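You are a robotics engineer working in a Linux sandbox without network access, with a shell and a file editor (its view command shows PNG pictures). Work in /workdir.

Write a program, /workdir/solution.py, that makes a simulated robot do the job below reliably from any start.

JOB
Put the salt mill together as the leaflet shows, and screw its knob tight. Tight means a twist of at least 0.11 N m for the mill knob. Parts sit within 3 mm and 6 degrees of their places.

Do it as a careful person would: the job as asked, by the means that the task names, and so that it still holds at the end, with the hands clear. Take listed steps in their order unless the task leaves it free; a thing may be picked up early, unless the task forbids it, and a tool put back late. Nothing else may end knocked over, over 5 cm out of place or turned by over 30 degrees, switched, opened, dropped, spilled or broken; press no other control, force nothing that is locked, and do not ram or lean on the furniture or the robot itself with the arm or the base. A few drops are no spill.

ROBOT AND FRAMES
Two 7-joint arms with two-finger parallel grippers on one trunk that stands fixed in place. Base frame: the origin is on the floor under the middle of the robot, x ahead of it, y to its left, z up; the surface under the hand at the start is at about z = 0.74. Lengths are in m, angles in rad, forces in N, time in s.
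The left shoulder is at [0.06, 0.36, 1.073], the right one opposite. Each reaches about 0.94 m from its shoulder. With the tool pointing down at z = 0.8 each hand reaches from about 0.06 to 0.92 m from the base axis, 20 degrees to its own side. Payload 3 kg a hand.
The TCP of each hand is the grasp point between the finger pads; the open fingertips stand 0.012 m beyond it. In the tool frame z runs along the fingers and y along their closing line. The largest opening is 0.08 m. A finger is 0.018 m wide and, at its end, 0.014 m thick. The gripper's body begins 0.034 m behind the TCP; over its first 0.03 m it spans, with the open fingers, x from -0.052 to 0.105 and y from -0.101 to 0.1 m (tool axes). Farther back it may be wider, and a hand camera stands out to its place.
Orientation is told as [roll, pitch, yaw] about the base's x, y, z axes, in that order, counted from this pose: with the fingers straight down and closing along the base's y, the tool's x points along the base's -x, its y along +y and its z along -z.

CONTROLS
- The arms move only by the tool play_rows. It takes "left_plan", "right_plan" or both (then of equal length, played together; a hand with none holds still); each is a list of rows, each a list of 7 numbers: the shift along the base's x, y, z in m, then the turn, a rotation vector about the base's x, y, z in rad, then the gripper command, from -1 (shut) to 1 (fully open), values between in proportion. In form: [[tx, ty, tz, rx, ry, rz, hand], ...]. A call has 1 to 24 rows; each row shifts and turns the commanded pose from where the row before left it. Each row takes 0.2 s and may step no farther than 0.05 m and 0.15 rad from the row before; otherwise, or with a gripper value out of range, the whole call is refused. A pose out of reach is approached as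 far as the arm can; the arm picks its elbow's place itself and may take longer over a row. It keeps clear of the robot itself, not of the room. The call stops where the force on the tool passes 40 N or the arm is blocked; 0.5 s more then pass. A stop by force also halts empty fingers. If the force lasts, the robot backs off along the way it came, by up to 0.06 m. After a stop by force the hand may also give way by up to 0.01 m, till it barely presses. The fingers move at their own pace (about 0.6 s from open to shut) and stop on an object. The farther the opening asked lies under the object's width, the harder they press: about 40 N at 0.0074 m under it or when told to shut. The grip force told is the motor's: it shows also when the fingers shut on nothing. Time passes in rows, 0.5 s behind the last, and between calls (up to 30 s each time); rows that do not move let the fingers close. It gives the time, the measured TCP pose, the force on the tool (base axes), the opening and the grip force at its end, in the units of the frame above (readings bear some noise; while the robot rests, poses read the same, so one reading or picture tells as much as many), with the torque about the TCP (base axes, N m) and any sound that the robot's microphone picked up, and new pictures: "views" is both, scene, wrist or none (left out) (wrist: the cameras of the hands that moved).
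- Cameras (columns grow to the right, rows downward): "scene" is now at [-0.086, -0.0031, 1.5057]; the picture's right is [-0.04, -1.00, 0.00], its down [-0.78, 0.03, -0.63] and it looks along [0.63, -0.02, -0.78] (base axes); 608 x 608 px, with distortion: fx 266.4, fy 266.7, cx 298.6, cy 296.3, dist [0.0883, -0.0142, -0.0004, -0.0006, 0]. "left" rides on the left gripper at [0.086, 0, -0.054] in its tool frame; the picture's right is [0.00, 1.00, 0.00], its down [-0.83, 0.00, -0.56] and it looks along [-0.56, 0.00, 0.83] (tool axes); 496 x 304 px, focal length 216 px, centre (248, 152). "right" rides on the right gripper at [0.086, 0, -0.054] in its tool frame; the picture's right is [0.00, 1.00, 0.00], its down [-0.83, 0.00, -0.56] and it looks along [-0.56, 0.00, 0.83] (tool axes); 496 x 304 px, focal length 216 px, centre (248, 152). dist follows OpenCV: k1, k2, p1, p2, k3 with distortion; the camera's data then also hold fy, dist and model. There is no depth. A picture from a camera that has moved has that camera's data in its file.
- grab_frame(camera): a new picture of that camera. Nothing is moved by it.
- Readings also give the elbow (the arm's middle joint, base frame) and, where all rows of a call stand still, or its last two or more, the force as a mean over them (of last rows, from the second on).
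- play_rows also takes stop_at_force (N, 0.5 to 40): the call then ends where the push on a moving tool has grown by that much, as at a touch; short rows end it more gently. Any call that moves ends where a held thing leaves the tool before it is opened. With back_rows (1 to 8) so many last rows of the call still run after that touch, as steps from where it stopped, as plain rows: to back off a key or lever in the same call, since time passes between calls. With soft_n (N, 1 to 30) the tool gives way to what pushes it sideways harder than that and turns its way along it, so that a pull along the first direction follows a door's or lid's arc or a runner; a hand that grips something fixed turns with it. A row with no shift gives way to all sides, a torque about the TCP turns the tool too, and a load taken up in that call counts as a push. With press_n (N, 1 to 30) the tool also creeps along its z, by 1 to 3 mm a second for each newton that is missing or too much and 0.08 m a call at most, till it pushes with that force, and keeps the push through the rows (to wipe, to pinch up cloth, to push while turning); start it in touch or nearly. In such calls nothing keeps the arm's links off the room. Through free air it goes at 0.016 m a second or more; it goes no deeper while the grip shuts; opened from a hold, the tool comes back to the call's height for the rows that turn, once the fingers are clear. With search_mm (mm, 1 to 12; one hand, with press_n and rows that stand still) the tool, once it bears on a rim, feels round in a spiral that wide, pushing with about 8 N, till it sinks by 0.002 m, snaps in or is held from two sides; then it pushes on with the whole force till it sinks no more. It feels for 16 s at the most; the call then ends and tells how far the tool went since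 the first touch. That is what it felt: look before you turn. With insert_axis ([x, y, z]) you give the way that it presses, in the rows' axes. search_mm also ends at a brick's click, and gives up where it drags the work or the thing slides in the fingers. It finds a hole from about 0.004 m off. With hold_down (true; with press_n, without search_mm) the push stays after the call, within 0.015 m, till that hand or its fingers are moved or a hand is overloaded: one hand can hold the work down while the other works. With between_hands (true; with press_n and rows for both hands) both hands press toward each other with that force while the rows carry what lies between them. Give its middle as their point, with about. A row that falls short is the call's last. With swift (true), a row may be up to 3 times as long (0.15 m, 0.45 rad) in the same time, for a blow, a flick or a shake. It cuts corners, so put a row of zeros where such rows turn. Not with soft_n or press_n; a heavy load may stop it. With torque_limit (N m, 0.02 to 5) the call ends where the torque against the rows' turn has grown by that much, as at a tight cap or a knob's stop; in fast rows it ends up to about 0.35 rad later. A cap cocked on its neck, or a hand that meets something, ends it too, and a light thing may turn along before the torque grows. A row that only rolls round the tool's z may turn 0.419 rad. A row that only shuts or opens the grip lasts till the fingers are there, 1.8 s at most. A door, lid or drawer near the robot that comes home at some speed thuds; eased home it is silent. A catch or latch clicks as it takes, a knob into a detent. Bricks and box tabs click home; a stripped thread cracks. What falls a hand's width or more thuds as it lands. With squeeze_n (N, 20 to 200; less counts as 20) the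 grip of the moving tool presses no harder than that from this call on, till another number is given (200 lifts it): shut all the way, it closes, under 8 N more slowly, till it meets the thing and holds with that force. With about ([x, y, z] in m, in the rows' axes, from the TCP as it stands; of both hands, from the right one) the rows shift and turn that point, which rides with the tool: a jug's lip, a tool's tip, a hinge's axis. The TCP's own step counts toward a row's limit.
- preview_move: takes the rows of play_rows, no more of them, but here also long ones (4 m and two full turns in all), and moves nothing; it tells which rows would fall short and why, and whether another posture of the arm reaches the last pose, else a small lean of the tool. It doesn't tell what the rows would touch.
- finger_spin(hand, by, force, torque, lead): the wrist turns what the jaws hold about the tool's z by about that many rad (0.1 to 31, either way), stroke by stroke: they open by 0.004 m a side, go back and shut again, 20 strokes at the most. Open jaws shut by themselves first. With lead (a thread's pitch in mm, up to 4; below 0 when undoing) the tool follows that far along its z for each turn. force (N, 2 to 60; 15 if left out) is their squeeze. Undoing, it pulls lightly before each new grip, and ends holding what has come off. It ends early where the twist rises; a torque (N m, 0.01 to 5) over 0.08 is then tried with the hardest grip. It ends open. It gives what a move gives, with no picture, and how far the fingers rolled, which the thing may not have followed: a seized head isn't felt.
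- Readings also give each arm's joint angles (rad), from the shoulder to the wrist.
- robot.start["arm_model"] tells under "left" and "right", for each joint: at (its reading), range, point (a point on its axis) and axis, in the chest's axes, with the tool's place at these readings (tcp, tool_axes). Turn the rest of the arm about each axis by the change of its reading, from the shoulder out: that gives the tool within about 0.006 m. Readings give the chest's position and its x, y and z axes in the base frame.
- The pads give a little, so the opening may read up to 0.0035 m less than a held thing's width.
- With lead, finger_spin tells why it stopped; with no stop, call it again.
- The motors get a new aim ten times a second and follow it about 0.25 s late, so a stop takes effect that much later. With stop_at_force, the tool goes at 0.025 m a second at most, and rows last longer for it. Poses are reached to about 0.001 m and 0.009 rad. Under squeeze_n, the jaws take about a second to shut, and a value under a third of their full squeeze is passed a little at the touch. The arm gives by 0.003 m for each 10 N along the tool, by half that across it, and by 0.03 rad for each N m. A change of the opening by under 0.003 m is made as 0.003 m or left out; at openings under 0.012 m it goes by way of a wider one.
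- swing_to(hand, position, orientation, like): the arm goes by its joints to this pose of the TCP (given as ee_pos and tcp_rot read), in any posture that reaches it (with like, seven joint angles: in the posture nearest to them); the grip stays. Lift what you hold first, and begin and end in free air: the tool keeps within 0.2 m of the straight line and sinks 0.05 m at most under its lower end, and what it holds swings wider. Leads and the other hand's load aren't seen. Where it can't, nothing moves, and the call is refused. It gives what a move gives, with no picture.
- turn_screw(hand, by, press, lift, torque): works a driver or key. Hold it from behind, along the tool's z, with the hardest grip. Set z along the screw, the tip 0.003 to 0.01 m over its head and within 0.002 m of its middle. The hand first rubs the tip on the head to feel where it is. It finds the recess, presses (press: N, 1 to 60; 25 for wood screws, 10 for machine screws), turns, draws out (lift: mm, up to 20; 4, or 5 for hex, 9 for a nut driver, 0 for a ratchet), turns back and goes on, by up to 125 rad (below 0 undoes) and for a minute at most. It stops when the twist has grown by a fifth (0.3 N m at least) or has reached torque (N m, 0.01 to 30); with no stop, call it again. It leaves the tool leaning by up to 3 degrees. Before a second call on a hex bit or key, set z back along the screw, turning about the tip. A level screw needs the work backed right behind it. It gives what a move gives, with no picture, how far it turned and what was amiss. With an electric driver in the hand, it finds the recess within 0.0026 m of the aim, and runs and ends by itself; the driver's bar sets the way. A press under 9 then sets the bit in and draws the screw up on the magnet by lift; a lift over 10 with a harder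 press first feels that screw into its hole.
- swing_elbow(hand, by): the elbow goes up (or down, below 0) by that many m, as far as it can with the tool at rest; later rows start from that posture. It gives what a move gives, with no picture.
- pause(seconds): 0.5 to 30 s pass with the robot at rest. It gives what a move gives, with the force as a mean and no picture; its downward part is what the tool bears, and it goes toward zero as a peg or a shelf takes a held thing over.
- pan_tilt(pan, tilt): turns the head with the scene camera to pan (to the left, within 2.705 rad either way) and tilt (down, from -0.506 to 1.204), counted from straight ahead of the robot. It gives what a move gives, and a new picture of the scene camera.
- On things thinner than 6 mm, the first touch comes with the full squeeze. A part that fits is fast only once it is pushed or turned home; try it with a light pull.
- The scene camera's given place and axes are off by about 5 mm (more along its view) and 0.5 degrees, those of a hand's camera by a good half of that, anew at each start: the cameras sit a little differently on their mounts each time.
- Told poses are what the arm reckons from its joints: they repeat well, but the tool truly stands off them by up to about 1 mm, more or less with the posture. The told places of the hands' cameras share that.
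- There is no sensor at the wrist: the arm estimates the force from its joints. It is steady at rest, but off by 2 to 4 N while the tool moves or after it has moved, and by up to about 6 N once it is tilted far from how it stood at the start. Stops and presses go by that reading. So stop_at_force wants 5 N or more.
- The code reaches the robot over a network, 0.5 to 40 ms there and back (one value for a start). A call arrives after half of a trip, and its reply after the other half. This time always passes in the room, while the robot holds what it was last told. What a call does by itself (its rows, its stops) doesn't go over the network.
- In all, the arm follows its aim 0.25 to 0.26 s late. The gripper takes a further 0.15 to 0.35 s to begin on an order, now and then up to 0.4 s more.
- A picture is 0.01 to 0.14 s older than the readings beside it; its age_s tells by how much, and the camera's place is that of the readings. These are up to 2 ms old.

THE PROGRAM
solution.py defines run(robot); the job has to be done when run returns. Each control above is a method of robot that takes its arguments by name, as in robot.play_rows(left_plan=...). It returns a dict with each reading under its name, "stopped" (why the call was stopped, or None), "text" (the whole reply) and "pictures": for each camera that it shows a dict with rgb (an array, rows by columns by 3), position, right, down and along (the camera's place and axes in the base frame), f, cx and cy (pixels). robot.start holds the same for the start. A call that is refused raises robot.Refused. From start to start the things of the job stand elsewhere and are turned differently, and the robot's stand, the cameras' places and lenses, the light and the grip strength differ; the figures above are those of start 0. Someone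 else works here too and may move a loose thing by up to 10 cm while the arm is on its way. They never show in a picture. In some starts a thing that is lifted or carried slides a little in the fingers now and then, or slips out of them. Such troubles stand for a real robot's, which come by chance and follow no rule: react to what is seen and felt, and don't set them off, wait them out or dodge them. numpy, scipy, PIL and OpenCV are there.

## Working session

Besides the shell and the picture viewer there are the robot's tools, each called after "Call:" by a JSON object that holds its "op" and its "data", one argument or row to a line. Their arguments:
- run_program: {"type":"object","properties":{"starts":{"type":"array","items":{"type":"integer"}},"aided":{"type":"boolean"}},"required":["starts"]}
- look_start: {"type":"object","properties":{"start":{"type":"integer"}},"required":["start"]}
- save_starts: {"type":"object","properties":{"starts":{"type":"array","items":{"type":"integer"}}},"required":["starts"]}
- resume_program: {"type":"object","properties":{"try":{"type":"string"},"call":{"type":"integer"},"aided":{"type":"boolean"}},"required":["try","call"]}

Start 0 reads:
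clock: 0.0
left_ee_pos: [0.6227, 0.1607, 1.048]
left_tcp_rot: [0.0, 0.0, 0.002]
left_ft_force: [0.0, 0.0, 0.0]
left_ft_torque: [0.0, 0.0, 0.0]
left_width: 0.08
left_gripper_force: 0.0
left_joint angles: [0.213, 0.169, 0.134, 1.913, -0.026, 1.061, 0.36]
left_elbow: [0.1881, 0.3209, 1.371]
right_ee_pos: [0.446, -0.3668, 1.0092]
right_tcp_rot: [0.0, 0.0, 0.002]
right_ft_force: [0.0, 0.0, 0.0]
right_ft_torque: [0.0, 0.0, 0.0]
right_width: 0.08
right_gripper_force: 0.0
right_joint angles: [-0.051, -0.414, 0.033, 2.67, 0.017, 0.885, -0.033]
right_elbow: [0.009, -0.355, 1.3949]
chest position: [0.0001, 0.0002, 1.073]
chest axes: [[1.0, 0.0004, 0.0], [-0.0004, 1.0, 0.0], [0.0, 0.0, 1.0]]
head pan, tilt: [-0.038, 0.895]
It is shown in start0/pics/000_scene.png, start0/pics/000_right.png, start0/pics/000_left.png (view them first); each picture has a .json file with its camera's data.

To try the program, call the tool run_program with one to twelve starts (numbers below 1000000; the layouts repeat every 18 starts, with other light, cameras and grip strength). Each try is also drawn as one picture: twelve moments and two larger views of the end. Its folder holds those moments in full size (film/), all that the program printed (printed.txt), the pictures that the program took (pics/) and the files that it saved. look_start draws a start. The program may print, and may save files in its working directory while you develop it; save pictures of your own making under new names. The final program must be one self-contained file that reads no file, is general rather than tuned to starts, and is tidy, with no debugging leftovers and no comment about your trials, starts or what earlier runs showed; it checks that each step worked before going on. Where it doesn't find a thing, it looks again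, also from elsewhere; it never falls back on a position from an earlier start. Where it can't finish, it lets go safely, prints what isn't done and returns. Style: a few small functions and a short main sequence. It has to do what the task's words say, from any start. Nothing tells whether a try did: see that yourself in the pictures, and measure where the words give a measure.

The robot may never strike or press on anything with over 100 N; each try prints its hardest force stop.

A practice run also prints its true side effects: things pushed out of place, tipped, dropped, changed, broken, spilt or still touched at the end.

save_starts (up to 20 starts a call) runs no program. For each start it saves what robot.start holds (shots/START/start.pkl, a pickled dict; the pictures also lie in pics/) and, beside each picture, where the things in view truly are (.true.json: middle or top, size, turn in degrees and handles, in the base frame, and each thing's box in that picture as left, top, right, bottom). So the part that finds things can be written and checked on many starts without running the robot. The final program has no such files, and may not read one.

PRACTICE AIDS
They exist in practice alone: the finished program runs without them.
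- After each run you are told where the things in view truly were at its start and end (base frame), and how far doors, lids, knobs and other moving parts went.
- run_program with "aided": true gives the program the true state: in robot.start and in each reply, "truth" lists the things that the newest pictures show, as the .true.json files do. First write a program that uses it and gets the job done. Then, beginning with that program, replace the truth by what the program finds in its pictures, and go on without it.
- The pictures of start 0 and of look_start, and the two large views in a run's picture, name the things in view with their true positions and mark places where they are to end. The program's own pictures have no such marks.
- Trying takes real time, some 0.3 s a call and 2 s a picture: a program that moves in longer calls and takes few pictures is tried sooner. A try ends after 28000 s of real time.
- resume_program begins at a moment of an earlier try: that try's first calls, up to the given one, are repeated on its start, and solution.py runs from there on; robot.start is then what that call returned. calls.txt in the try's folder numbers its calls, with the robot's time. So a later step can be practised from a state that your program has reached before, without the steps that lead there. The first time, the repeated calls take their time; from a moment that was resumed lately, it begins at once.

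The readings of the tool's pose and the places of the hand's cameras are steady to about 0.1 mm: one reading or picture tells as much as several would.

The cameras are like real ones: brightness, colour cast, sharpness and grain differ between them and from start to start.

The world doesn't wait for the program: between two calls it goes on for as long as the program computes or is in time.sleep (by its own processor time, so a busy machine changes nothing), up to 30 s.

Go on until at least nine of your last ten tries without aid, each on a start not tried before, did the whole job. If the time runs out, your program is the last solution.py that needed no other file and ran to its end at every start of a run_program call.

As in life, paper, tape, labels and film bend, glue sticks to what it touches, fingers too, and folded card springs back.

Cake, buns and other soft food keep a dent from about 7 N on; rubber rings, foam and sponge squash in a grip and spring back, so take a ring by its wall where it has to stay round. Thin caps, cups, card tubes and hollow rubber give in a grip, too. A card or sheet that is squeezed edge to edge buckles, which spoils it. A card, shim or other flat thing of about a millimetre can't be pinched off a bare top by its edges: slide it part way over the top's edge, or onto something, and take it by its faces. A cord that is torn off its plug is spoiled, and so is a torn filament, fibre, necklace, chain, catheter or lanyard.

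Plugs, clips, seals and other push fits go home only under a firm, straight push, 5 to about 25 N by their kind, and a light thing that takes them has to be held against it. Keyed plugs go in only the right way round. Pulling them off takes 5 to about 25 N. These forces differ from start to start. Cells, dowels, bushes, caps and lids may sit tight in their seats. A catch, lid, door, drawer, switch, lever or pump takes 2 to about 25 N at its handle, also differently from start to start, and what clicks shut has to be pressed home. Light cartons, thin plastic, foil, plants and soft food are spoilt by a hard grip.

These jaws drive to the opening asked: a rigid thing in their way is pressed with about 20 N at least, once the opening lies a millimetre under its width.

```bash
cd /workdir; ls -laR . | head -50; cat start0/pics/*.json
```

```text
.:
total 16
drwxr-xr-x  4 agent agent 4096 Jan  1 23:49 .
drwxr-xr-x 22 root  root  4096 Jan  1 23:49 ..
drwxr-xr-x  2 agent agent 4096 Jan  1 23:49 pics
drwxr-xr-x  3 agent agent 4096 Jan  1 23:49 start0

./pics:
total 8
drwxr-xr-x 2 agent agent 4096 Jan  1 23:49 .
drwxr-xr-x 4 agent agent 4096 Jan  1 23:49 ..

./start0:
total 12
drwxr-xr-x 3 agent agent 4096 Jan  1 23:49 .
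drwxr-xr-x 4 agent agent 4096 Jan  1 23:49 ..
drwxr-xr-x 2 agent agent 4096 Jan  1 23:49 pics

./start0/pics:
total 964
drwxr-xr-x 2 agent agent   4096 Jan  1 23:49 .
drwxr-xr-x 3 agent agent   4096 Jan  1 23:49 ..
-rw-r--r-- 1 agent agent    193 Jan  1  1970 000_left.json
-rw-r--r-- 1 agent agent 217603 Jan  1  1970 000_left.png
-rw-r--r-- 1 agent agent    195 Jan  1  1970 000_right.json
-rw-r--r-- 1 agent agent 207896 Jan  1  1970 000_right.png
-rw-r--r-- 1 agent agent    279 Jan  1  1970 000_scene.json
-rw-r--r-- 1 agent agent 534608 Jan  1  1970 000_scene.png
{"position": [0.5368, 0.1603, 1.103], "right": [-0.0027, 1.0, 0.001], "down": [0.8266, 0.0017, 0.5628], "along": [0.5628, 0.0023, -0.8266], "f": 216.2, "cx": 248.0, "cy": 152.0, "age_s": 0.048}{"position": [0.359, -0.3668, 1.0632], "right": [-0.0033, 1.0, 0.0004], "down": [0.8265, 0.0026, 0.5629], "along": [0.5629, 0.0021, -0.8265], "f": 216.2, "cx": 248.0, "cy": 152.0, "age_s": 0.036}{"position": [-0.086, -0.0031, 1.5057], "right": [-0.038, -0.9993, 0.0], "down": [-0.7795, 0.0296, -0.6257], "along": [0.6252, -0.0237, -0.7801], "f": 266.4, "cx": 298.6, "cy": 296.3, "fy": 266.7, "dist": [0.0883, -0.0142, -0.0004, -0.0006, 0], "model": "radial", "age_s": 0.024}
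```

View /workdir/start0/pics/000_scene.png

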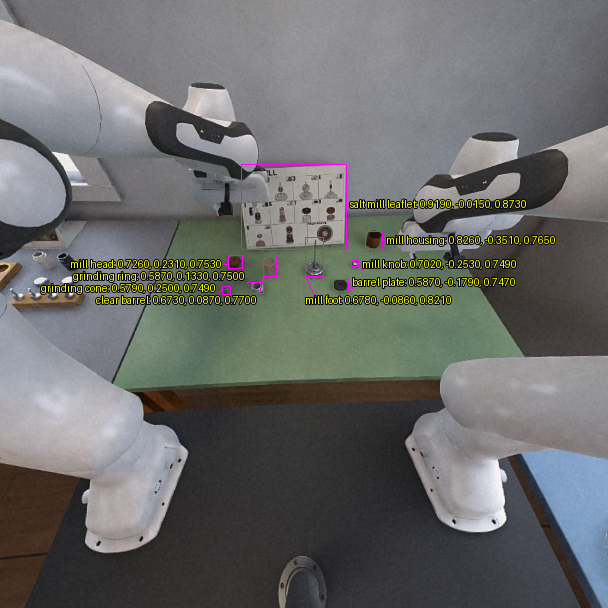

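View /workdir/start0/pics/000_right.png

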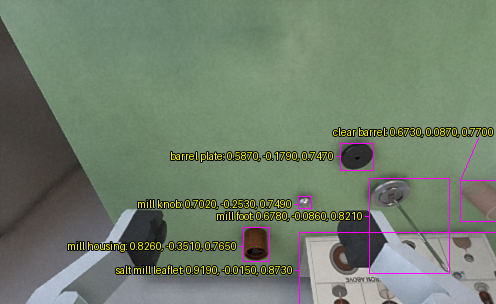

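View /workdir/start0/pics/000_left.png

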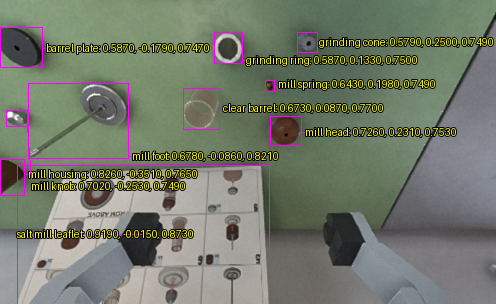

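Call:
{"op": "save_starts", "data": {
  "starts": [0,1,2,3,4,5,6,7,8,9,10,11,12,13,14,15,16,17]
}}

```text
shots/0: start.pkl, pics/000_scene.true.json, pics/000_right.true.json, pics/000_left.true.json
shots/1: start.pkl, pics/000_scene.true.json, pics/000_right.true.json, pics/000_left.true.json
shots/2: start.pkl, pics/000_scene.true.json, pics/000_right.true.json, pics/000_left.true.json
shots/3: start.pkl, pics/000_scene.true.json, pics/000_right.true.json, pics/000_left.true.json
shots/4: start.pkl, pics/000_scene.true.json, pics/000_right.true.json, pics/000_left.true.json
shots/5: start.pkl, pics/000_scene.true.json, pics/000_right.true.json, pics/000_left.true.json
shots/6: start.pkl, pics/000_scene.true.json, pics/000_right.true.json, pics/000_left.true.json
shots/7: start.pkl, pics/000_scene.true.json, pics/000_right.true.json, pics/000_left.true.json
shots/8: start.pkl, pics/000_scene.true.json, pics/000_right.true.json, pics/000_left.true.json
shots/9: start.pkl, pics/000_scene.true.json, pics/000_right.true.json, pics/000_left.true.json
shots/10: start.pkl, pics/000_scene.true.json, pics/000_right.true.json, pics/000_left.true.json
shots/11: start.pkl, pics/000_scene.true.json, pics/000_right.true.json, pics/000_left.true.json
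shots/12: start.pkl, pics/000_scene.true.json, pics/000_right.true.json, pics/000_left.true.json
shots/13: start.pkl, pics/000_scene.true.json, pics/000_right.true.json, pics/000_left.true.json
shots/14: start.pkl, pics/000_scene.true.json, pics/000_right.true.json, pics/000_left.true.json
shots/15: start.pkl, pics/000_scene.true.json, pics/000_right.true.json, pics/000_left.true.json
shots/16: start.pkl, pics/000_scene.true.json, pics/000_right.true.json, pics/000_left.true.json
shots/17: start.pkl, pics/000_scene.true.json, pics/000_right.true.json, pics/000_left.true.json
```

```bash
cd /workdir; ls -R shots | head -40; cat shots/0/pics/*true.json shots/0/*.true.json; nproc; free -g; python3 -c "import cv2, scipy, numpy, PIL; print(cv2.__version__, scipy.__version__, numpy.__version__, PIL.__version__)"; python3 --version; pip list 2>/dev/null
```

```text
shots:
0
1
10
11
12
13
14
15
16
17
2
3
4
5
6
7
8
9

shots/0:
pics
start.pkl

shots/0/pics:
000_left.json
000_left.png
000_left.true.json
000_right.json
000_right.png
000_right.true.json
000_scene.json
000_scene.png
000_scene.true.json

shots/1:
pics
start.pkl

shots/1/pics:
{"time_s": 0.0, "things": [{"name": "mill foot", "centre": [0.678, -0.086, 0.821], "size": [0.074, 0.074, 0.163], "yaw": -164.0, "tilt": 0, "foot_top_z": [0.74, 0.903], "box": [28, 83, 128, 158]}, {"name": "grinding cone", "centre": [0.579, 0.25, 0.749], "size": [0.026, 0.026, 0.019], "yaw": -19.0, "tilt": 0, "foot_top_z": [0.74, 0.759], "box": [297, 32, 317, 52]}, {"name": "grinding ring", "centre": [0.587, 0.133, 0.75], "size": [0.04, 0.04, 0.02], "yaw": -85.0, "tilt": 0, "foot_top_z": [0.74, 0.76], "box": [214, 32, 242, 63]}, {"name": "mill spring", "centre": [0.643, 0.198, 0.749], "size": [0.013, 0.013, 0.019], "yaw": -124.0, "tilt": 0, "foot_top_z":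 [0.74, 0.759], "box": [265, 80, 274, 91]}, {"name": "mill housing", "centre": [0.826, -0.351, 0.765], "size": [0.057, 0.057, 0.05], "yaw": -156.0, "tilt": 0, "foot_top_z": [0.74, 0.79], "box": [0, 159, 24, 195]}, {"name": "clear barrel", "centre": [0.673, 0.087, 0.77], "size": [0.048, 0.048, 0.06], "yaw": 153.0, "tilt": 0, "foot_top_z": [0.74, 0.8], "box": [183, 88, 219, 129]}, {"name": "barrel plate", "centre": [0.587, -0.179, 0.747], "size": [0.053, 0.053, 0.015], "yaw": 10.0, "tilt": 0, "foot_top_z": [0.74, 0.755], "box": [0, 27, 42, 67]}, {"name": "mill head", "centre": [0.726, 0.231, 0.753], "size": [0.058, 0.058, 0.026], "yaw": -59.0, "tilt": 0, "foot_top_z": [0.74, 0.766], "box": [270, 116, 301, 145]}, {"name": "mill knob", "centre": [0.702, -0.253, 0.749], "size": [0.026, 0.026, 0.018], "yaw": -19.0, "tilt": 0, "foot_top_z": [0.74, 0.758], "box": [6, 110, 27, 126]}, {"name": "salt mill leaflet", "centre": [0.919, -0.015, 0.873], "size": [0.42, 0.193, 0.265], "yaw": -87.0, "tilt": 0, "foot_top_z": [0.74, 1.005], "box": [17, 165, 269, 304]}]}{"time_s": 0.0, "things": [{"name": "mill foot", "centre": [0.678, -0.086, 0.821], "size": [0.074, 0.074, 0.163], "yaw": -164.0, "tilt": 0, "foot_top_z": [0.74, 0.903], "box": [369, 178, 449, 273]}, {"name": "grinding cone", "centre": [0.579, 0.25, 0.749], "size": [0.026, 0.026, 0.019], "yaw": -19.0, "tilt": 0, "foot_top_z": [0.74, 0.759]}, {"name": "grinding ring", "centre": [0.587, 0.133, 0.75], "size": [0.04, 0.04, 0.02], "yaw": -85.0, "tilt": 0, "foot_top_z": [0.74, 0.76]}, {"name": "mill spring", "centre": [0.643, 0.198, 0.749], "size": [0.013, 0.013, 0.019], "yaw": -124.0, "tilt": 0, "foot_top_z": [0.74, 0.759]}, {"name": "mill housing", "centre": [0.826, -0.351, 0.765], "size": [0.057, 0.057, 0.05], "yaw": -156.0, "tilt":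 0, "foot_top_z": [0.74, 0.79], "box": [243, 227, 269, 261]}, {"name": "clear barrel", "centre": [0.673, 0.087, 0.77], "size": [0.048, 0.048, 0.06], "yaw": 153.0, "tilt": 0, "foot_top_z": [0.74, 0.8], "box": [460, 180, 496, 221]}, {"name": "barrel plate", "centre": [0.587, -0.179, 0.747], "size": [0.053, 0.053, 0.015], "yaw": 10.0, "tilt": 0, "foot_top_z": [0.74, 0.755], "box": [340, 143, 373, 170]}, {"name": "mill head", "centre": [0.726, 0.231, 0.753], "size": [0.058, 0.058, 0.026], "yaw": -59.0, "tilt": 0, "foot_top_z": [0.74, 0.766]}, {"name": "mill knob", "centre": [0.702, -0.253, 0.749], "size": [0.026, 0.026, 0.018], "yaw": -19.0, "tilt": 0, "foot_top_z": [0.74, 0.758], "box": [298, 196, 311, 208]}, {"name": "salt mill leaflet", "centre": [0.919, -0.015, 0.873], "size": [0.42, 0.193, 0.265], "yaw": -87.0, "tilt": 0, "foot_top_z": [0.74, 1.005], "box": [299, 232, 496, 304]}]}{"time_s": 0.0, "things": [{"name": "mill foot", "centre": [0.678, -0.086, 0.821], "size": [0.074, 0.074, 0.163], "yaw": -164.0, "tilt": 0, "foot_top_z": [0.74, 0.903], "box": [305, 237, 323, 276]}, {"name": "grinding cone", "centre": [0.579, 0.25, 0.749], "size": [0.026, 0.026, 0.019], "yaw": -19.0, "tilt": 0, "foot_top_z": [0.74, 0.759], "box": [222, 286, 230, 294]}, {"name": "grinding ring", "centre": [0.587, 0.133, 0.75], "size": [0.04, 0.04, 0.02], "yaw": -85.0, "tilt": 0, "foot_top_z": [0.74, 0.76], "box": [251, 282, 263, 293]}, {"name": "mill spring", "centre": [0.643, 0.198, 0.749], "size": [0.013, 0.013, 0.019], "yaw": -124.0, "tilt": 0, "foot_top_z": [0.74, 0.759]}, {"name": "mill housing", "centre": [0.826, -0.351, 0.765], "size": [0.057, 0.057, 0.05], "yaw": -156.0, "tilt": 0, "foot_top_z": [0.74, 0.79], "box": [365, 231, 382, 249]}, {"name": "clear barrel", "centre": [0.673, 0.087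, 0.77], "size": [0.048, 0.048, 0.06], "yaw": 153.0, "tilt": 0, "foot_top_z": [0.74, 0.8], "box": [263, 257, 276, 276]}, {"name": "barrel plate", "centre": [0.587, -0.179, 0.747], "size": [0.053, 0.053, 0.015], "yaw": 10.0, "tilt": 0, "foot_top_z": [0.74, 0.755], "box": [333, 279, 348, 291]}, {"name": "mill head", "centre": [0.726, 0.231, 0.753], "size": [0.058, 0.058, 0.026], "yaw": -59.0, "tilt": 0, "foot_top_z": [0.74, 0.766], "box": [228, 255, 242, 268]}, {"name": "mill knob", "centre": [0.702, -0.253, 0.749], "size": [0.026, 0.026, 0.018], "yaw": -19.0, "tilt": 0, "foot_top_z": [0.74, 0.758], "box": [351, 260, 358, 266]}, {"name": "salt mill leaflet", "centre": [0.919, -0.015, 0.873], "size": [0.42, 0.193, 0.265], "yaw": -87.0, "tilt": 0, "foot_top_z": [0.74, 1.005], "box": [241, 164, 346, 249]}]}2
               total        used        free      shared  buff/cache   available
Mem:               3           0           3           0           0           3
Swap:              0           0           0
4.12.0 1.16.1 2.3.5 12.3.0
Python 3.13.15cat: 'shots/0/*.true.json': No such file or directory
```

```bash
cd /workdir; cat > show_truth.py <<'E'
import json,pickle,numpy as np
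for s in range(18):
    t={}
    for c in ['scene','left','right']:
        for x in json.load(open(f'shots/{s}/pics/000_{c}.true.json'))['things']: t[x['name']]=x
    st=pickle.load(open(f'shots/{s}/start.pkl','rb'))
    print('START',s, st['left_ee_pos'],st['right_ee_pos'], st['chest position'], st['head pan, tilt'])
    for n,x in t.items(): print('   ',n.ljust(20),x['centre'],x['size'],x['yaw'],x['tilt'],x['foot_top_z'], {k:v for k,v in x.items() if k not in('name','centre','size','yaw','tilt','foot_top_z','box')})
E
python3 show_truth.py; python3 -c "
import pickle
st=pickle.load(open('/workdir/shots/0/start.pkl','rb'))
for k,v in st.items():
    print(k, v if k!='pictures' else {c:list(p) for c,p in v.items()})
"
```

```text
START 0 [0.6227, 0.1607, 1.048] [0.446, -0.3668, 1.0092] [0.0001, 0.0002, 1.073] [-0.038, 0.895]
    mill foot            [0.678, -0.086, 0.821] [0.074, 0.074, 0.163] -164.0 0 [0.74, 0.903] {}
    grinding cone        [0.579, 0.25, 0.749] [0.026, 0.026, 0.019] -19.0 0 [0.74, 0.759] {}
    grinding ring        [0.587, 0.133, 0.75] [0.04, 0.04, 0.02] -85.0 0 [0.74, 0.76] {}
    mill spring          [0.643, 0.198, 0.749] [0.013, 0.013, 0.019] -124.0 0 [0.74, 0.759] {}
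    mill housing         [0.826, -0.351, 0.765] [0.057, 0.057, 0.05] -156.0 0 [0.74, 0.79] {}
    clear barrel         [0.673, 0.087, 0.77] [0.048, 0.048, 0.06] 153.0 0 [0.74, 0.8] {}
    barrel plate         [0.587, -0.179, 0.747] [0.053, 0.053, 0.015] 10.0 0 [0.74, 0.755] {}
    mill head            [0.726, 0.231, 0.753] [0.058, 0.058, 0.026] -59.0 0 [0.74, 0.766] {}
    mill knob            [0.702, -0.253, 0.749] [0.026, 0.026, 0.018] -19.0 0 [0.74, 0.758] {}
    salt mill leaflet    [0.919, -0.015, 0.873] [0.42, 0.193, 0.265] -87.0 0 [0.74, 1.005] {}
START 1 [0.6407, 0.1268, 1.0262] [0.5754, -0.3519, 1.0642] [-0.0002, -0.0001, 1.073] [-0.166, 0.843]
    mill foot            [0.752, -0.099, 0.821] [0.074, 0.074, 0.163] 63.0 0 [0.74, 0.903] {}
    grinding cone        [0.631, 0.237, 0.749] [0.026, 0.026, 0.019] -140.0 0 [0.74, 0.759] {}
    grinding ring        [0.553, 0.113, 0.75] [0.04, 0.04, 0.02] -43.0 0 [0.74, 0.76] {}
    mill spring          [0.64, -0.101, 0.749] [0.013, 0.013, 0.019] -3.0 0 [0.74, 0.759] {}
    mill housing         [0.541, -0.196, 0.765] [0.057, 0.057, 0.05] 78.0 0 [0.74, 0.79] {}
    clear barrel         [0.659, 0.016, 0.77] [0.048, 0.048, 0.06] 179.0 0 [0.74, 0.8] {}
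    barrel plate         [0.778, -0.442, 0.747] [0.053, 0.053, 0.015] -146.0 0 [0.74, 0.755] {}
    mill head            [0.862, 0.185, 0.753] [0.058, 0.058, 0.026] 18.0 0 [0.74, 0.766] {}
    mill knob            [0.804, -0.332, 0.749] [0.026, 0.026, 0.018] 47.0 0 [0.74, 0.758] {}
START 2 [0.63, -0.0026, 1.065] [0.4144, -0.3995, 1.0854] [0.0001, -0.0, 1.0732] [-0.367, 0.951]
    mill foot            [0.662, -0.186, 0.821] [0.074, 0.074, 0.163] -41.0 0 [0.74, 0.903] {}
    grinding cone        [0.598, -0.061, 0.749] [0.026, 0.026, 0.019] 8.0 0 [0.74, 0.759] {}
    grinding ring        [0.46, -0.157, 0.75] [0.04, 0.04, 0.02] 132.0 0 [0.74, 0.76] {}
    mill spring          [0.698, -0.032, 0.749] [0.013, 0.013, 0.019] 143.0 0 [0.74, 0.759] {}
    mill housing         [0.717, -0.344, 0.765] [0.057, 0.057, 0.05] 54.0 0 [0.74, 0.79] {}
    clear barrel         [0.723, 0.098, 0.77] [0.048, 0.048, 0.06] -86.0 0 [0.74, 0.8] {}
    barrel plate         [0.578, -0.444, 0.747] [0.053, 0.053, 0.015] 17.0 0 [0.74, 0.755] {}
    mill head            [0.618, 0.113, 0.753] [0.058, 0.058, 0.026] 86.0 0 [0.74, 0.766] {}
    mill knob            [0.575, -0.271, 0.749] [0.026, 0.026, 0.018] 125.0 0 [0.74, 0.758] {}
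    salt mill leaflet    [0.88, -0.01, 0.873] [0.42, 0.193, 0.265] -95.0 0 [0.74, 1.005] {}
START 3 [0.5271, 0.1015, 1.0341] [0.5664, -0.4076, 1.062] [-0.0001, 0.0002, 1.0731] [-0.094, 0.932]
    mill foot            [0.617, -0.142, 0.821] [0.074, 0.074, 0.163] 7.0 0 [0.74, 0.903] {}
    grinding cone        [0.593, 0.157, 0.749] [0.026, 0.026, 0.019] 98.0 0 [0.74, 0.759] {}
    grinding ring        [0.695, -0.056, 0.75] [0.04, 0.04, 0.02] -69.0 0 [0.74, 0.76] {}
    mill spring          [0.749, -0.149, 0.749] [0.013, 0.013, 0.019] -148.0 0 [0.74, 0.759] {}
    mill housing         [0.442, -0.038, 0.765] [0.057, 0.057, 0.05] -135.0 0 [0.74, 0.79] {}
    clear barrel         [0.618, 0.071, 0.77] [0.048, 0.048, 0.06] 111.0 0 [0.74, 0.8] {}
    barrel plate         [0.676, -0.388, 0.747] [0.053, 0.053, 0.015] -57.0 0 [0.74, 0.755] {}
    mill head            [0.578, 0.311, 0.753] [0.058, 0.058, 0.026] -31.0 0 [0.74, 0.766] {}
    mill knob            [0.563, -0.037, 0.749] [0.026, 0.026, 0.018] 42.0 0 [0.74, 0.758] {}
START 4 [0.6744, 0.1702, 1.0607] [0.4637, -0.3671, 1.0501] [0.0001, 0.0001, 1.073] [-0.038, 0.641]
    mill foot            [0.73, 0.169, 0.821] [0.074, 0.074, 0.163] -18.0 0 [0.74, 0.903] {}
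    grinding cone        [0.652, -0.09, 0.749] [0.026, 0.026, 0.019] 136.0 0 [0.74, 0.759] {}
    grinding ring        [0.496, -0.202, 0.75] [0.04, 0.04, 0.02] -136.0 0 [0.74, 0.76] {}
    mill spring          [0.758, 0.009, 0.749] [0.013, 0.013, 0.019] 93.0 0 [0.74, 0.759] {}
    mill housing         [0.601, -0.284, 0.765] [0.057, 0.057, 0.05] 147.0 0 [0.74, 0.79] {}
    clear barrel         [0.614, -0.186, 0.77] [0.048, 0.048, 0.06] -76.0 0 [0.74, 0.8] {}
    barrel plate         [0.773, -0.423, 0.747] [0.053, 0.053, 0.015] -46.0 0 [0.74, 0.755] {}
    mill head            [0.466, 0.035, 0.753] [0.058, 0.058, 0.026] -95.0 0 [0.74, 0.766] {}
    mill knob            [0.687, -0.296, 0.749] [0.026, 0.026, 0.018] -120.0 0 [0.74, 0.758] {}
    salt mill leaflet    [0.911, -0.127, 0.873] [0.42, 0.193, 0.265] -84.0 0 [0.74, 1.005] {}
START 5 [0.6106, 0.0257, 1.0237] [0.4324, -0.4661, 1.0039] [0.0001, 0.0001, 1.0731] [-0.052, 0.791]
    mill foot            [0.697, -0.199, 0.821] [0.074, 0.074, 0.163] -94.0 0 [0.74, 0.903] {}
    grinding cone        [0.739, 0.313, 0.749] [0.026, 0.026, 0.019] -64.0 0 [0.74, 0.759] {}
    grinding ring        [0.47, -0.219, 0.75] [0.04, 0.04, 0.02] -25.0 0 [0.74, 0.76] {}
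    mill spring          [0.57, -0.125, 0.749] [0.013, 0.013, 0.019] -1.0 0 [0.74, 0.759] {}
    mill housing         [0.72, -0.324, 0.765] [0.057, 0.057, 0.05] -122.0 0 [0.74, 0.79] {}
    clear barrel         [0.728, -0.083, 0.77] [0.048, 0.048, 0.06] 121.0 0 [0.74, 0.8] {}
    barrel plate         [0.87, -0.439, 0.747] [0.053, 0.053, 0.015] -173.0 0 [0.74, 0.755] {}
    mill head            [0.733, 0.119, 0.753] [0.058, 0.058, 0.026] 3.0 0 [0.74, 0.766] {}
    mill knob            [0.622, -0.269, 0.749] [0.026, 0.026, 0.018] 15.0 0 [0.74, 0.758] {}
    salt mill leaflet    [0.896, -0.12, 0.873] [0.42, 0.193, 0.265] -88.0 0 [0.74, 1.005] {}
START 6 [0.4834, 0.0378, 1.0164] [0.4144, -0.3515, 1.0478] [0.0002, 0.0, 1.0732] [-0.07, 0.73]
    mill foot            [0.561, 0.017, 0.821] [0.074, 0.074, 0.163] 25.0 0 [0.74, 0.903] {}
    grinding cone        [0.817, 0.229, 0.749] [0.026, 0.026, 0.019] -19.0 0 [0.74, 0.759] {}
    grinding ring        [0.614, -0.167, 0.75] [0.04, 0.04, 0.02] 76.0 0 [0.74, 0.76] {}
    mill spring          [0.647, -0.263, 0.749] [0.013, 0.013, 0.019] -81.0 0 [0.74, 0.759] {}
    mill housing         [0.724, -0.061, 0.765] [0.057, 0.057, 0.05] 59.0 0 [0.74, 0.79] {}
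    clear barrel         [0.717, 0.036, 0.77] [0.048, 0.048, 0.06] 75.0 0 [0.74, 0.8] {}
    barrel plate         [0.737, -0.39, 0.747] [0.053, 0.053, 0.015] -69.0 0 [0.74, 0.755] {}
    mill head            [0.558, 0.201, 0.753] [0.058, 0.058, 0.026] -59.0 0 [0.74, 0.766] {}
    mill knob            [0.647, -0.305, 0.749] [0.026, 0.026, 0.018] 49.0 0 [0.74, 0.758] {}
START 7 [0.5412, 0.0274, 1.0753] [0.5065, -0.3475, 0.9867] [-0.0, 0.0, 1.0731] [-0.099, 0.766]
    mill foot            [0.595, -0.153, 0.821] [0.074, 0.074, 0.163] -15.0 0 [0.74, 0.903] {}
    grinding cone        [0.756, -0.081, 0.749] [0.026, 0.026, 0.019] 171.0 0 [0.74, 0.759] {}
    grinding ring        [0.762, 0.053, 0.75] [0.04, 0.04, 0.02] 17.0 0 [0.74, 0.76] {}
    mill spring          [0.796, 0.183, 0.749] [0.013, 0.013, 0.019] -102.0 0 [0.74, 0.759] {}
    mill housing         [0.856, -0.372, 0.765] [0.057, 0.057, 0.05] 58.0 0 [0.74, 0.79] {}
    clear barrel         [0.858, 0.102, 0.77] [0.048, 0.048, 0.06] 58.0 0 [0.74, 0.8] {}
    barrel plate         [0.716, -0.252, 0.747] [0.053, 0.053, 0.015] -89.0 0 [0.74, 0.755] {}
    mill head            [0.664, 0.002, 0.753] [0.058, 0.058, 0.026] -49.0 0 [0.74, 0.766] {}
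    mill knob            [0.723, -0.366, 0.749] [0.026, 0.026, 0.018] -10.0 0 [0.74, 0.758] {}
START 8 [0.5349, 0.0325, 1.0822] [0.43, -0.4751, 1.0655] [0.0002, 0.0001, 1.0729] [-0.337, 0.935]
    mill foot            [0.551, -0.178, 0.821] [0.074, 0.074, 0.163] -143.0 0 [0.74, 0.903] {}
    grinding cone        [0.662, -0.039, 0.749] [0.026, 0.026, 0.019] -16.0 0 [0.74, 0.759] {}
    grinding ring        [0.691, -0.103, 0.75] [0.04, 0.04, 0.02] -37.0 0 [0.74, 0.76] {}
    mill spring          [0.668, 0.188, 0.749] [0.013, 0.013, 0.019] 59.0 0 [0.74, 0.759] {}
    mill housing         [0.702, -0.421, 0.765] [0.057, 0.057, 0.05] -5.0 0 [0.74, 0.79] {}
    clear barrel         [0.59, 0.071, 0.77] [0.048, 0.048, 0.06] 167.0 0 [0.74, 0.8] {}
    barrel plate         [0.709, -0.222, 0.747] [0.053, 0.053, 0.015] 106.0 0 [0.74, 0.755] {}
    mill head            [0.523, -0.042, 0.753] [0.058, 0.058, 0.026] 50.0 0 [0.74, 0.766] {}
    mill knob            [0.573, -0.327, 0.749] [0.026, 0.026, 0.018] -16.0 0 [0.74, 0.758] {}
START 9 [0.6881, 0.1096, 1.0287] [0.4125, -0.3998, 1.0096] [-0.0, 0.0002, 1.073] [-0.12, 1.004]
    mill foot            [0.418, 0.052, 0.821] [0.074, 0.074, 0.163] 39.0 0 [0.74, 0.903] {}
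    grinding cone        [0.67, 0.201, 0.749] [0.026, 0.026, 0.019] -147.0 0 [0.74, 0.759] {}
    grinding ring        [0.536, 0.023, 0.75] [0.04, 0.04, 0.02] 23.0 0 [0.74, 0.76] {}
    mill spring          [0.62, -0.138, 0.749] [0.013, 0.013, 0.019] -168.0 0 [0.74, 0.759] {}
    mill housing         [0.656, -0.425, 0.765] [0.057, 0.057, 0.05] -132.0 0 [0.74, 0.79] {}
    clear barrel         [0.563, -0.071, 0.77] [0.048, 0.048, 0.06] 90.0 0 [0.74, 0.8] {}
    barrel plate         [0.712, -0.312, 0.747] [0.053, 0.053, 0.015] 131.0 0 [0.74, 0.755] {}
    mill head            [0.657, -0.057, 0.753] [0.058, 0.058, 0.026] 119.0 0 [0.74, 0.766] {}
    mill knob            [0.536, -0.316, 0.749] [0.026, 0.026, 0.018] 10.0 0 [0.74, 0.758] {}
    salt mill leaflet    [0.899, -0.061, 0.873] [0.42, 0.193, 0.265] -86.0 0 [0.74, 1.005] {}
START 10 [0.6567, 0.1634, 1.0018] [0.4345, -0.3105, 0.9884] [0.0001, -0.0002, 1.0731] [-0.044, 0.668]
    mill foot            [0.615, 0.029, 0.821] [0.074, 0.074, 0.163] 0.0 0 [0.74, 0.903] {}
    grinding cone        [0.535, -0.024, 0.749] [0.026, 0.026, 0.019] 56.0 0 [0.74, 0.759] {}
    grinding ring        [0.629, -0.126, 0.75] [0.04, 0.04, 0.02] -52.0 0 [0.74, 0.76] {}
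    mill spring          [0.627, 0.192, 0.749] [0.013, 0.013, 0.019] -73.0 0 [0.74, 0.759] {}
    mill housing         [0.735, -0.185, 0.765] [0.057, 0.057, 0.05] -4.0 0 [0.74, 0.79] {}
    clear barrel         [0.734, 0.026, 0.77] [0.048, 0.048, 0.06] 68.0 0 [0.74, 0.8] {}
    barrel plate         [0.621, -0.373, 0.747] [0.053, 0.053, 0.015] 104.0 0 [0.74, 0.755] {}
    mill head            [0.756, 0.251, 0.753] [0.058, 0.058, 0.026] 105.0 0 [0.74, 0.766] {}
    mill knob            [0.574, -0.279, 0.749] [0.026, 0.026, 0.018] -118.0 0 [0.74, 0.758] {}
    salt mill leaflet    [0.919, -0.061, 0.873] [0.42, 0.193, 0.265] -88.0 0 [0.74, 1.005] {}
START 11 [0.5871, 0.0287, 1.0472] [0.458, -0.3716, 1.0373] [-0.0001, 0.0001, 1.0729] [-0.094, 0.813]
    mill foot            [0.663, -0.042, 0.821] [0.074, 0.074, 0.163] -111.0 0 [0.74, 0.903] {}
    grinding cone        [0.771, 0.167, 0.749] [0.026, 0.026, 0.019] 49.0 0 [0.74, 0.759] {}
    grinding ring        [0.449, -0.171, 0.75] [0.04, 0.04, 0.02] 78.0 0 [0.74, 0.76] {}
    mill spring          [0.781, -0.011, 0.749] [0.013, 0.013, 0.019] 108.0 0 [0.74, 0.759] {}
    mill housing         [0.745, -0.25, 0.765] [0.057, 0.057, 0.05] 92.0 0 [0.74, 0.79] {}
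    clear barrel         [0.571, 0.188, 0.77] [0.048, 0.048, 0.06] 96.0 0 [0.74, 0.8] {}
    barrel plate         [0.691, -0.415, 0.747] [0.053, 0.053, 0.015] -73.0 0 [0.74, 0.755] {}
    mill head            [0.688, 0.07, 0.753] [0.058, 0.058, 0.026] 55.0 0 [0.74, 0.766] {}
    mill knob            [0.542, -0.143, 0.749] [0.026, 0.026, 0.018] 84.0 0 [0.74, 0.758] {}
    salt mill leaflet    [0.974, -0.045, 0.873] [0.42, 0.193, 0.265] -87.0 0 [0.74, 1.005] {}
START 12 [0.6266, -0.0141, 0.9867] [0.3802, -0.5542, 1.0433] [0.0002, -0.0, 1.0729] [-0.213, 0.913]
    mill foot            [0.487, -0.225, 0.821] [0.074, 0.074, 0.163] -163.0 0 [0.74, 0.903] {}
    grinding cone        [0.616, -0.306, 0.749] [0.026, 0.026, 0.019] -134.0 0 [0.74, 0.759] {}
    grinding ring        [0.758, -0.365, 0.75] [0.04, 0.04, 0.02] 135.0 0 [0.74, 0.76] {}
    mill spring          [0.75, 0.101, 0.749] [0.013, 0.013, 0.019] -156.0 0 [0.74, 0.759] {}
    mill housing         [0.773, -0.191, 0.765] [0.057, 0.057, 0.05] 106.0 0 [0.74, 0.79] {}
    clear barrel         [0.692, -0.203, 0.77] [0.048, 0.048, 0.06] 93.0 0 [0.74, 0.8] {}
    barrel plate         [0.495, -0.433, 0.747] [0.053, 0.053, 0.015] 68.0 0 [0.74, 0.755] {}
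    mill head            [0.701, -0.037, 0.753] [0.058, 0.058, 0.026] -134.0 0 [0.74, 0.766] {}
    mill knob            [0.735, -0.523, 0.749] [0.026, 0.026, 0.018] -126.0 0 [0.74, 0.758] {}
    salt mill leaflet    [0.932, -0.24, 0.873] [0.42, 0.193, 0.265] -90.0 0 [0.74, 1.005] {}
START 13 [0.481, 0.0633, 1.0226] [0.4559, -0.3794, 0.9953] [0.0, -0.0002, 1.073] [-0.086, 0.843]
    mill foot            [0.596, -0.119, 0.821] [0.074, 0.074, 0.163] 99.0 0 [0.74, 0.903] {}
    grinding cone        [0.747, 0.062, 0.749] [0.026, 0.026, 0.019] 10.0 0 [0.74, 0.759] {}
    grinding ring        [0.449, -0.004, 0.75] [0.04, 0.04, 0.02] 86.0 0 [0.74, 0.76] {}
    mill spring          [0.511, 0.125, 0.749] [0.013, 0.013, 0.019] 161.0 0 [0.74, 0.759] {}
    mill housing         [0.621, -0.377, 0.765] [0.057, 0.057, 0.05] 133.0 0 [0.74, 0.79] {}
    clear barrel         [0.722, -0.139, 0.77] [0.048, 0.048, 0.06] 114.0 0 [0.74, 0.8] {}
    barrel plate         [0.634, 0.063, 0.747] [0.053, 0.053, 0.015] -153.0 0 [0.74, 0.755] {}
    mill head            [0.823, 0.199, 0.753] [0.058, 0.058, 0.026] 147.0 0 [0.74, 0.766] {}
    mill knob            [0.534, -0.251, 0.749] [0.026, 0.026, 0.018] 26.0 0 [0.74, 0.758] {}
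START 14 [0.4812, 0.0611, 0.9989] [0.5183, -0.4246, 1.0217] [-0.0, 0.0, 1.0729] [-0.024, 0.634]
    mill foot            [0.544, 0.117, 0.821] [0.074, 0.074, 0.163] 177.0 0 [0.74, 0.903] {}
    grinding cone        [0.716, -0.152, 0.749] [0.026, 0.026, 0.019] 130.0 0 [0.74, 0.759] {}
    grinding ring        [0.709, -0.438, 0.75] [0.04, 0.04, 0.02] -85.0 0 [0.74, 0.76] {}
    mill spring          [0.624, -0.096, 0.749] [0.013, 0.013, 0.019] 41.0 0 [0.74, 0.759] {}
    mill housing         [0.718, -0.289, 0.765] [0.057, 0.057, 0.05] 176.0 0 [0.74, 0.79] {}
    clear barrel         [0.603, -0.223, 0.77] [0.048, 0.048, 0.06] 8.0 0 [0.74, 0.8] {}
    barrel plate         [0.688, -0.075, 0.747] [0.053, 0.053, 0.015] 60.0 0 [0.74, 0.755] {}
    mill head            [0.709, 0.177, 0.753] [0.058, 0.058, 0.026] -17.0 0 [0.74, 0.766] {}
    mill knob            [0.508, -0.281, 0.749] [0.026, 0.026, 0.018] -126.0 0 [0.74, 0.758] {}
START 15 [0.4064, 0.058, 1.0513] [0.4793, -0.3555, 0.995] [0.0001, 0.0001, 1.0731] [-0.049, 0.653]
    mill foot            [0.774, 0.163, 0.821] [0.074, 0.074, 0.163] 106.0 0 [0.74, 0.903] {}
    grinding cone        [0.834, -0.017, 0.749] [0.026, 0.026, 0.019] -106.0 0 [0.74, 0.759] {}
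    grinding ring        [0.819, -0.413, 0.75] [0.04, 0.04, 0.02] 5.0 0 [0.74, 0.76] {}
    mill spring          [0.758, -0.142, 0.749] [0.013, 0.013, 0.019] 59.0 0 [0.74, 0.759] {}
    mill housing         [0.708, -0.367, 0.765] [0.057, 0.057, 0.05] 5.0 0 [0.74, 0.79] {}
    clear barrel         [0.6, -0.166, 0.77] [0.048, 0.048, 0.06] 45.0 0 [0.74, 0.8] {}
    barrel plate         [0.697, -0.123, 0.747] [0.053, 0.053, 0.015] 165.0 0 [0.74, 0.755] {}
    mill head            [0.825, -0.136, 0.753] [0.058, 0.058, 0.026] 85.0 0 [0.74, 0.766] {}
    mill knob            [0.675, -0.212, 0.749] [0.026, 0.026, 0.018] 14.0 0 [0.74, 0.758] {}
START 16 [0.5584, 0.1741, 1.0602] [0.4361, -0.2816, 1.057] [0.0001, -0.0, 1.0729] [-0.098, 0.806]
    mill foot            [0.572, 0.18, 0.821] [0.074, 0.074, 0.163] 56.0 0 [0.74, 0.903] {}
    grinding cone        [0.707, -0.201, 0.749] [0.026, 0.026, 0.019] -178.0 0 [0.74, 0.759] {}
    grinding ring        [0.616, -0.254, 0.75] [0.04, 0.04, 0.02] -61.0 0 [0.74, 0.76] {}
    mill spring          [0.765, -0.147, 0.749] [0.013, 0.013, 0.019] -35.0 0 [0.74, 0.759] {}
    mill housing         [0.809, -0.235, 0.765] [0.057, 0.057, 0.05] 71.0 0 [0.74, 0.79] {}
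    clear barrel         [0.54, -0.117, 0.77] [0.048, 0.048, 0.06] 156.0 0 [0.74, 0.8] {}
    barrel plate         [0.737, 0.043, 0.747] [0.053, 0.053, 0.015] 24.0 0 [0.74, 0.755] {}
    mill head            [0.636, -0.152, 0.753] [0.058, 0.058, 0.026] 86.0 0 [0.74, 0.766] {}
    mill knob            [0.7, -0.399, 0.749] [0.026, 0.026, 0.018] -167.0 0 [0.74, 0.758] {}
START 17 [0.6204, 0.0127, 1.0865] [0.4077, -0.3972, 1.0416] [-0.0001, -0.0001, 1.0727] [-0.12, 0.644]
    mill foot            [0.765, -0.317, 0.821] [0.074, 0.074, 0.163] -87.0 0 [0.74, 0.903] {}
    grinding cone        [0.685, 0.069, 0.749] [0.026, 0.026, 0.019] 146.0 0 [0.74, 0.759] {}
    grinding ring        [0.54, -0.353, 0.75] [0.04, 0.04, 0.02] -78.0 0 [0.74, 0.76] {}
    mill spring          [0.668, -0.267, 0.749] [0.013, 0.013, 0.019] -52.0 0 [0.74, 0.759] {}
    mill housing         [0.657, -0.348, 0.765] [0.057, 0.057, 0.05] -140.0 0 [0.74, 0.79] {}
    clear barrel         [0.566, -0.049, 0.77] [0.048, 0.048, 0.06] 96.0 0 [0.74, 0.8] {}
    barrel plate         [0.53, -0.17, 0.747] [0.053, 0.053, 0.015] -47.0 0 [0.74, 0.755] {}
    mill head            [0.557, 0.168, 0.753] [0.058, 0.058, 0.026] 8.0 0 [0.74, 0.766] {}
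    mill knob            [0.613, -0.201, 0.749] [0.026, 0.026, 0.018] 75.0 0 [0.74, 0.758] {}
    salt mill leaflet    [0.889, -0.026, 0.873] [0.42, 0.193, 0.265] -80.0 0 [0.74, 1.005] {}
stopped None
text clock: 0.0
left_ee_pos: [0.6227, 0.1607, 1.048]
left_tcp_rot: [0.0, 0.0, 0.002]
left_ft_force: [0.0, 0.0, 0.0]
left_ft_torque: [0.0, 0.0, 0.0]
left_width: 0.08
left_gripper_force: 0.0
left_joint angles: [0.213, 0.169, 0.134, 1.913, -0.026, 1.061, 0.36]
left_elbow: [0.1881, 0.3209, 1.371]
right_ee_pos: [0.446, -0.3668, 1.0092]
right_tcp_rot: [0.0, 0.0, 0.002]
right_ft_force: [0.0, 0.0, 0.0]
right_ft_torque: [0.0, 0.0, 0.0]
right_width: 0.08
right_gripper_force: 0.0
right_joint angles: [-0.051, -0.414, 0.033, 2.67, 0.017, 0.885, -0.033]
right_elbow: [0.009, -0.355, 1.3949]
chest position: [0.0001, 0.0002, 1.073]
chest axes: [[1.0, 0.0004, 0.0], [-0.0004, 1.0, 0.0], [0.0, 0.0, 1.0]]
head pan, tilt: [-0.038, 0.895]
clock 0.0
left_ee_pos [0.6227, 0.1607, 1.048]
left_tcp_rot [0.0, 0.0, 0.002]
left_ft_force [0.0, 0.0, 0.0]
left_ft_torque [0.0, 0.0, 0.0]
left_width 0.08
left_gripper_force 0.0
left_joint angles [0.213, 0.169, 0.134, 1.913, -0.026, 1.061, 0.36]
left_elbow [0.1881, 0.3209, 1.371]
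right_ee_pos [0.446, -0.3668, 1.0092]
right_tcp_rot [0.0, 0.0, 0.002]
right_ft_force [0.0, 0.0, 0.0]
right_ft_torque [0.0, 0.0, 0.0]
right_width 0.08
right_gripper_force 0.0
right_joint angles [-0.051, -0.414, 0.033, 2.67, 0.017, 0.885, -0.033]
right_elbow [0.009, -0.355, 1.3949]
chest position [0.0001, 0.0002, 1.073]
chest axes [[1.0, 0.0004, 0.0], [-0.0004, 1.0, 0.0], [0.0, 0.0, 1.0]]
head pan, tilt [-0.038, 0.895]
pictures {'scene': ['position', 'right', 'down', 'along', 'f', 'cx', 'cy', 'fy', 'dist', 'model', 'age_s', 'rgb'], 'right': ['position', 'right', 'down', 'along', 'f', 'cx', 'cy', 'age_s', 'rgb'], 'left': ['position', 'right', 'down', 'along', 'f', 'cx', 'cy', 'age_s', 'rgb']}
arm_model {'left': {'at': [0.21328, 0.1693, 0.13439, 1.91375, -0.02618, 1.06081, 0.35954], 'range': [[-2.86234, 2.86234], [-1.72788, 1.72788], [-2.86234, 2.86234], [0.10472, 3.03687], [-2.86234, 2.86234], [-0.57596, 3.12414], [-3.64774, 2.07694]], 'point': [[0.06, 0.36, 0.0], [0.06, 0.36, 0.0], [0.112, 0.3487, 0.3115], [0.1884, 0.3209, 0.2977], [0.5407, 0.1912, 0.182], [0.5407, 0.1912, 0.182], [0.623, 0.1604, 0.075]], 'axis': [[0.0, 0.0, -1.0], [0.2116, 0.9774, 0.0], [-0.1646, 0.0356, -0.9857], [0.3388, 0.9406, -0.0226], [-0.8171, 0.3061, 0.4886], [0.351, 0.9364, 0.0003], [0.0004, -0.0005, 1.0]], 'slides': [False, False, False, False, False, False, False], 'tcp': [0.623, 0.1604, -0.025], 'tool_axes': [[-1.0, -0.0009, 0.0004], [-0.0009, 1.0, 0.0005], [-0.0004, 0.0005, -1.0]]}, 'right': {'at': [-0.05131, -0.41434, 0.03386, 2.67053, 0.01728, 0.88558, -0.03281], 'range': [[-2.86234, 2.86234], [-1.72788, 1.72788], [-2.86234, 2.86234], [0.10472, 3.03687], [-2.86234, 2.86234], [-0.57596, 3.12414], [-3.64774, 2.07694]], 'point': [[0.06, -0.36, 0.0], [0.06, -0.36, 0.0], [-0.067, -0.3535, 0.2893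], [0.0085, -0.3546, 0.3225], [0.3578, -0.3641, 0.1432], [0.3578, -0.3641, 0.1432], [0.4458, -0.3669, 0.0362]], 'axis': [[0.0, 0.0, 1.0], [0.0513, 0.9987, 0.0], [-0.402, 0.0207, 0.9154], [0.0203, 0.9997, -0.0136], [0.7737, -0.0244, -0.6331], [0.0313, 0.9995, -0.0002], [-0.0003, -0.0002, -1.0]], 'slides': [False, False, False, False, False, False, False], 'tcp': [0.4457, -0.3669, -0.0638], 'tool_axes': [[-1.0, -0.0016, 0.0003], [-0.0016, 1.0, -0.0002], [-0.0003, -0.0002, -1.0]]}}
```

```bash
cd /workdir; mkdir -p v; cat > montage.py <<'E'
import pickle,numpy as np,cv2
for k in range(2):
    ims=[]
    for s in range(9*k,9*k+9):
        st=pickle.load(open(f'shots/{s}/start.pkl','rb'))
        im=st['pictures']['scene']['rgb'][100:420,100:520].copy()
        im=cv2.resize(im,None,fx=1.4,fy=1.4,interpolation=cv2.INTER_CUBIC)
        cv2.putText(im,str(s),(5,25),0,0.8,(255,255,0),2)
        ims.append(im)
    m=np.vstack([np.hstack(ims[i*3:i*3+3]) for i in range(3)])
    cv2.imwrite(f'v/m{k}.png',m[...,::-1])
E
python3 montage.py
```

```text
(no output)
```

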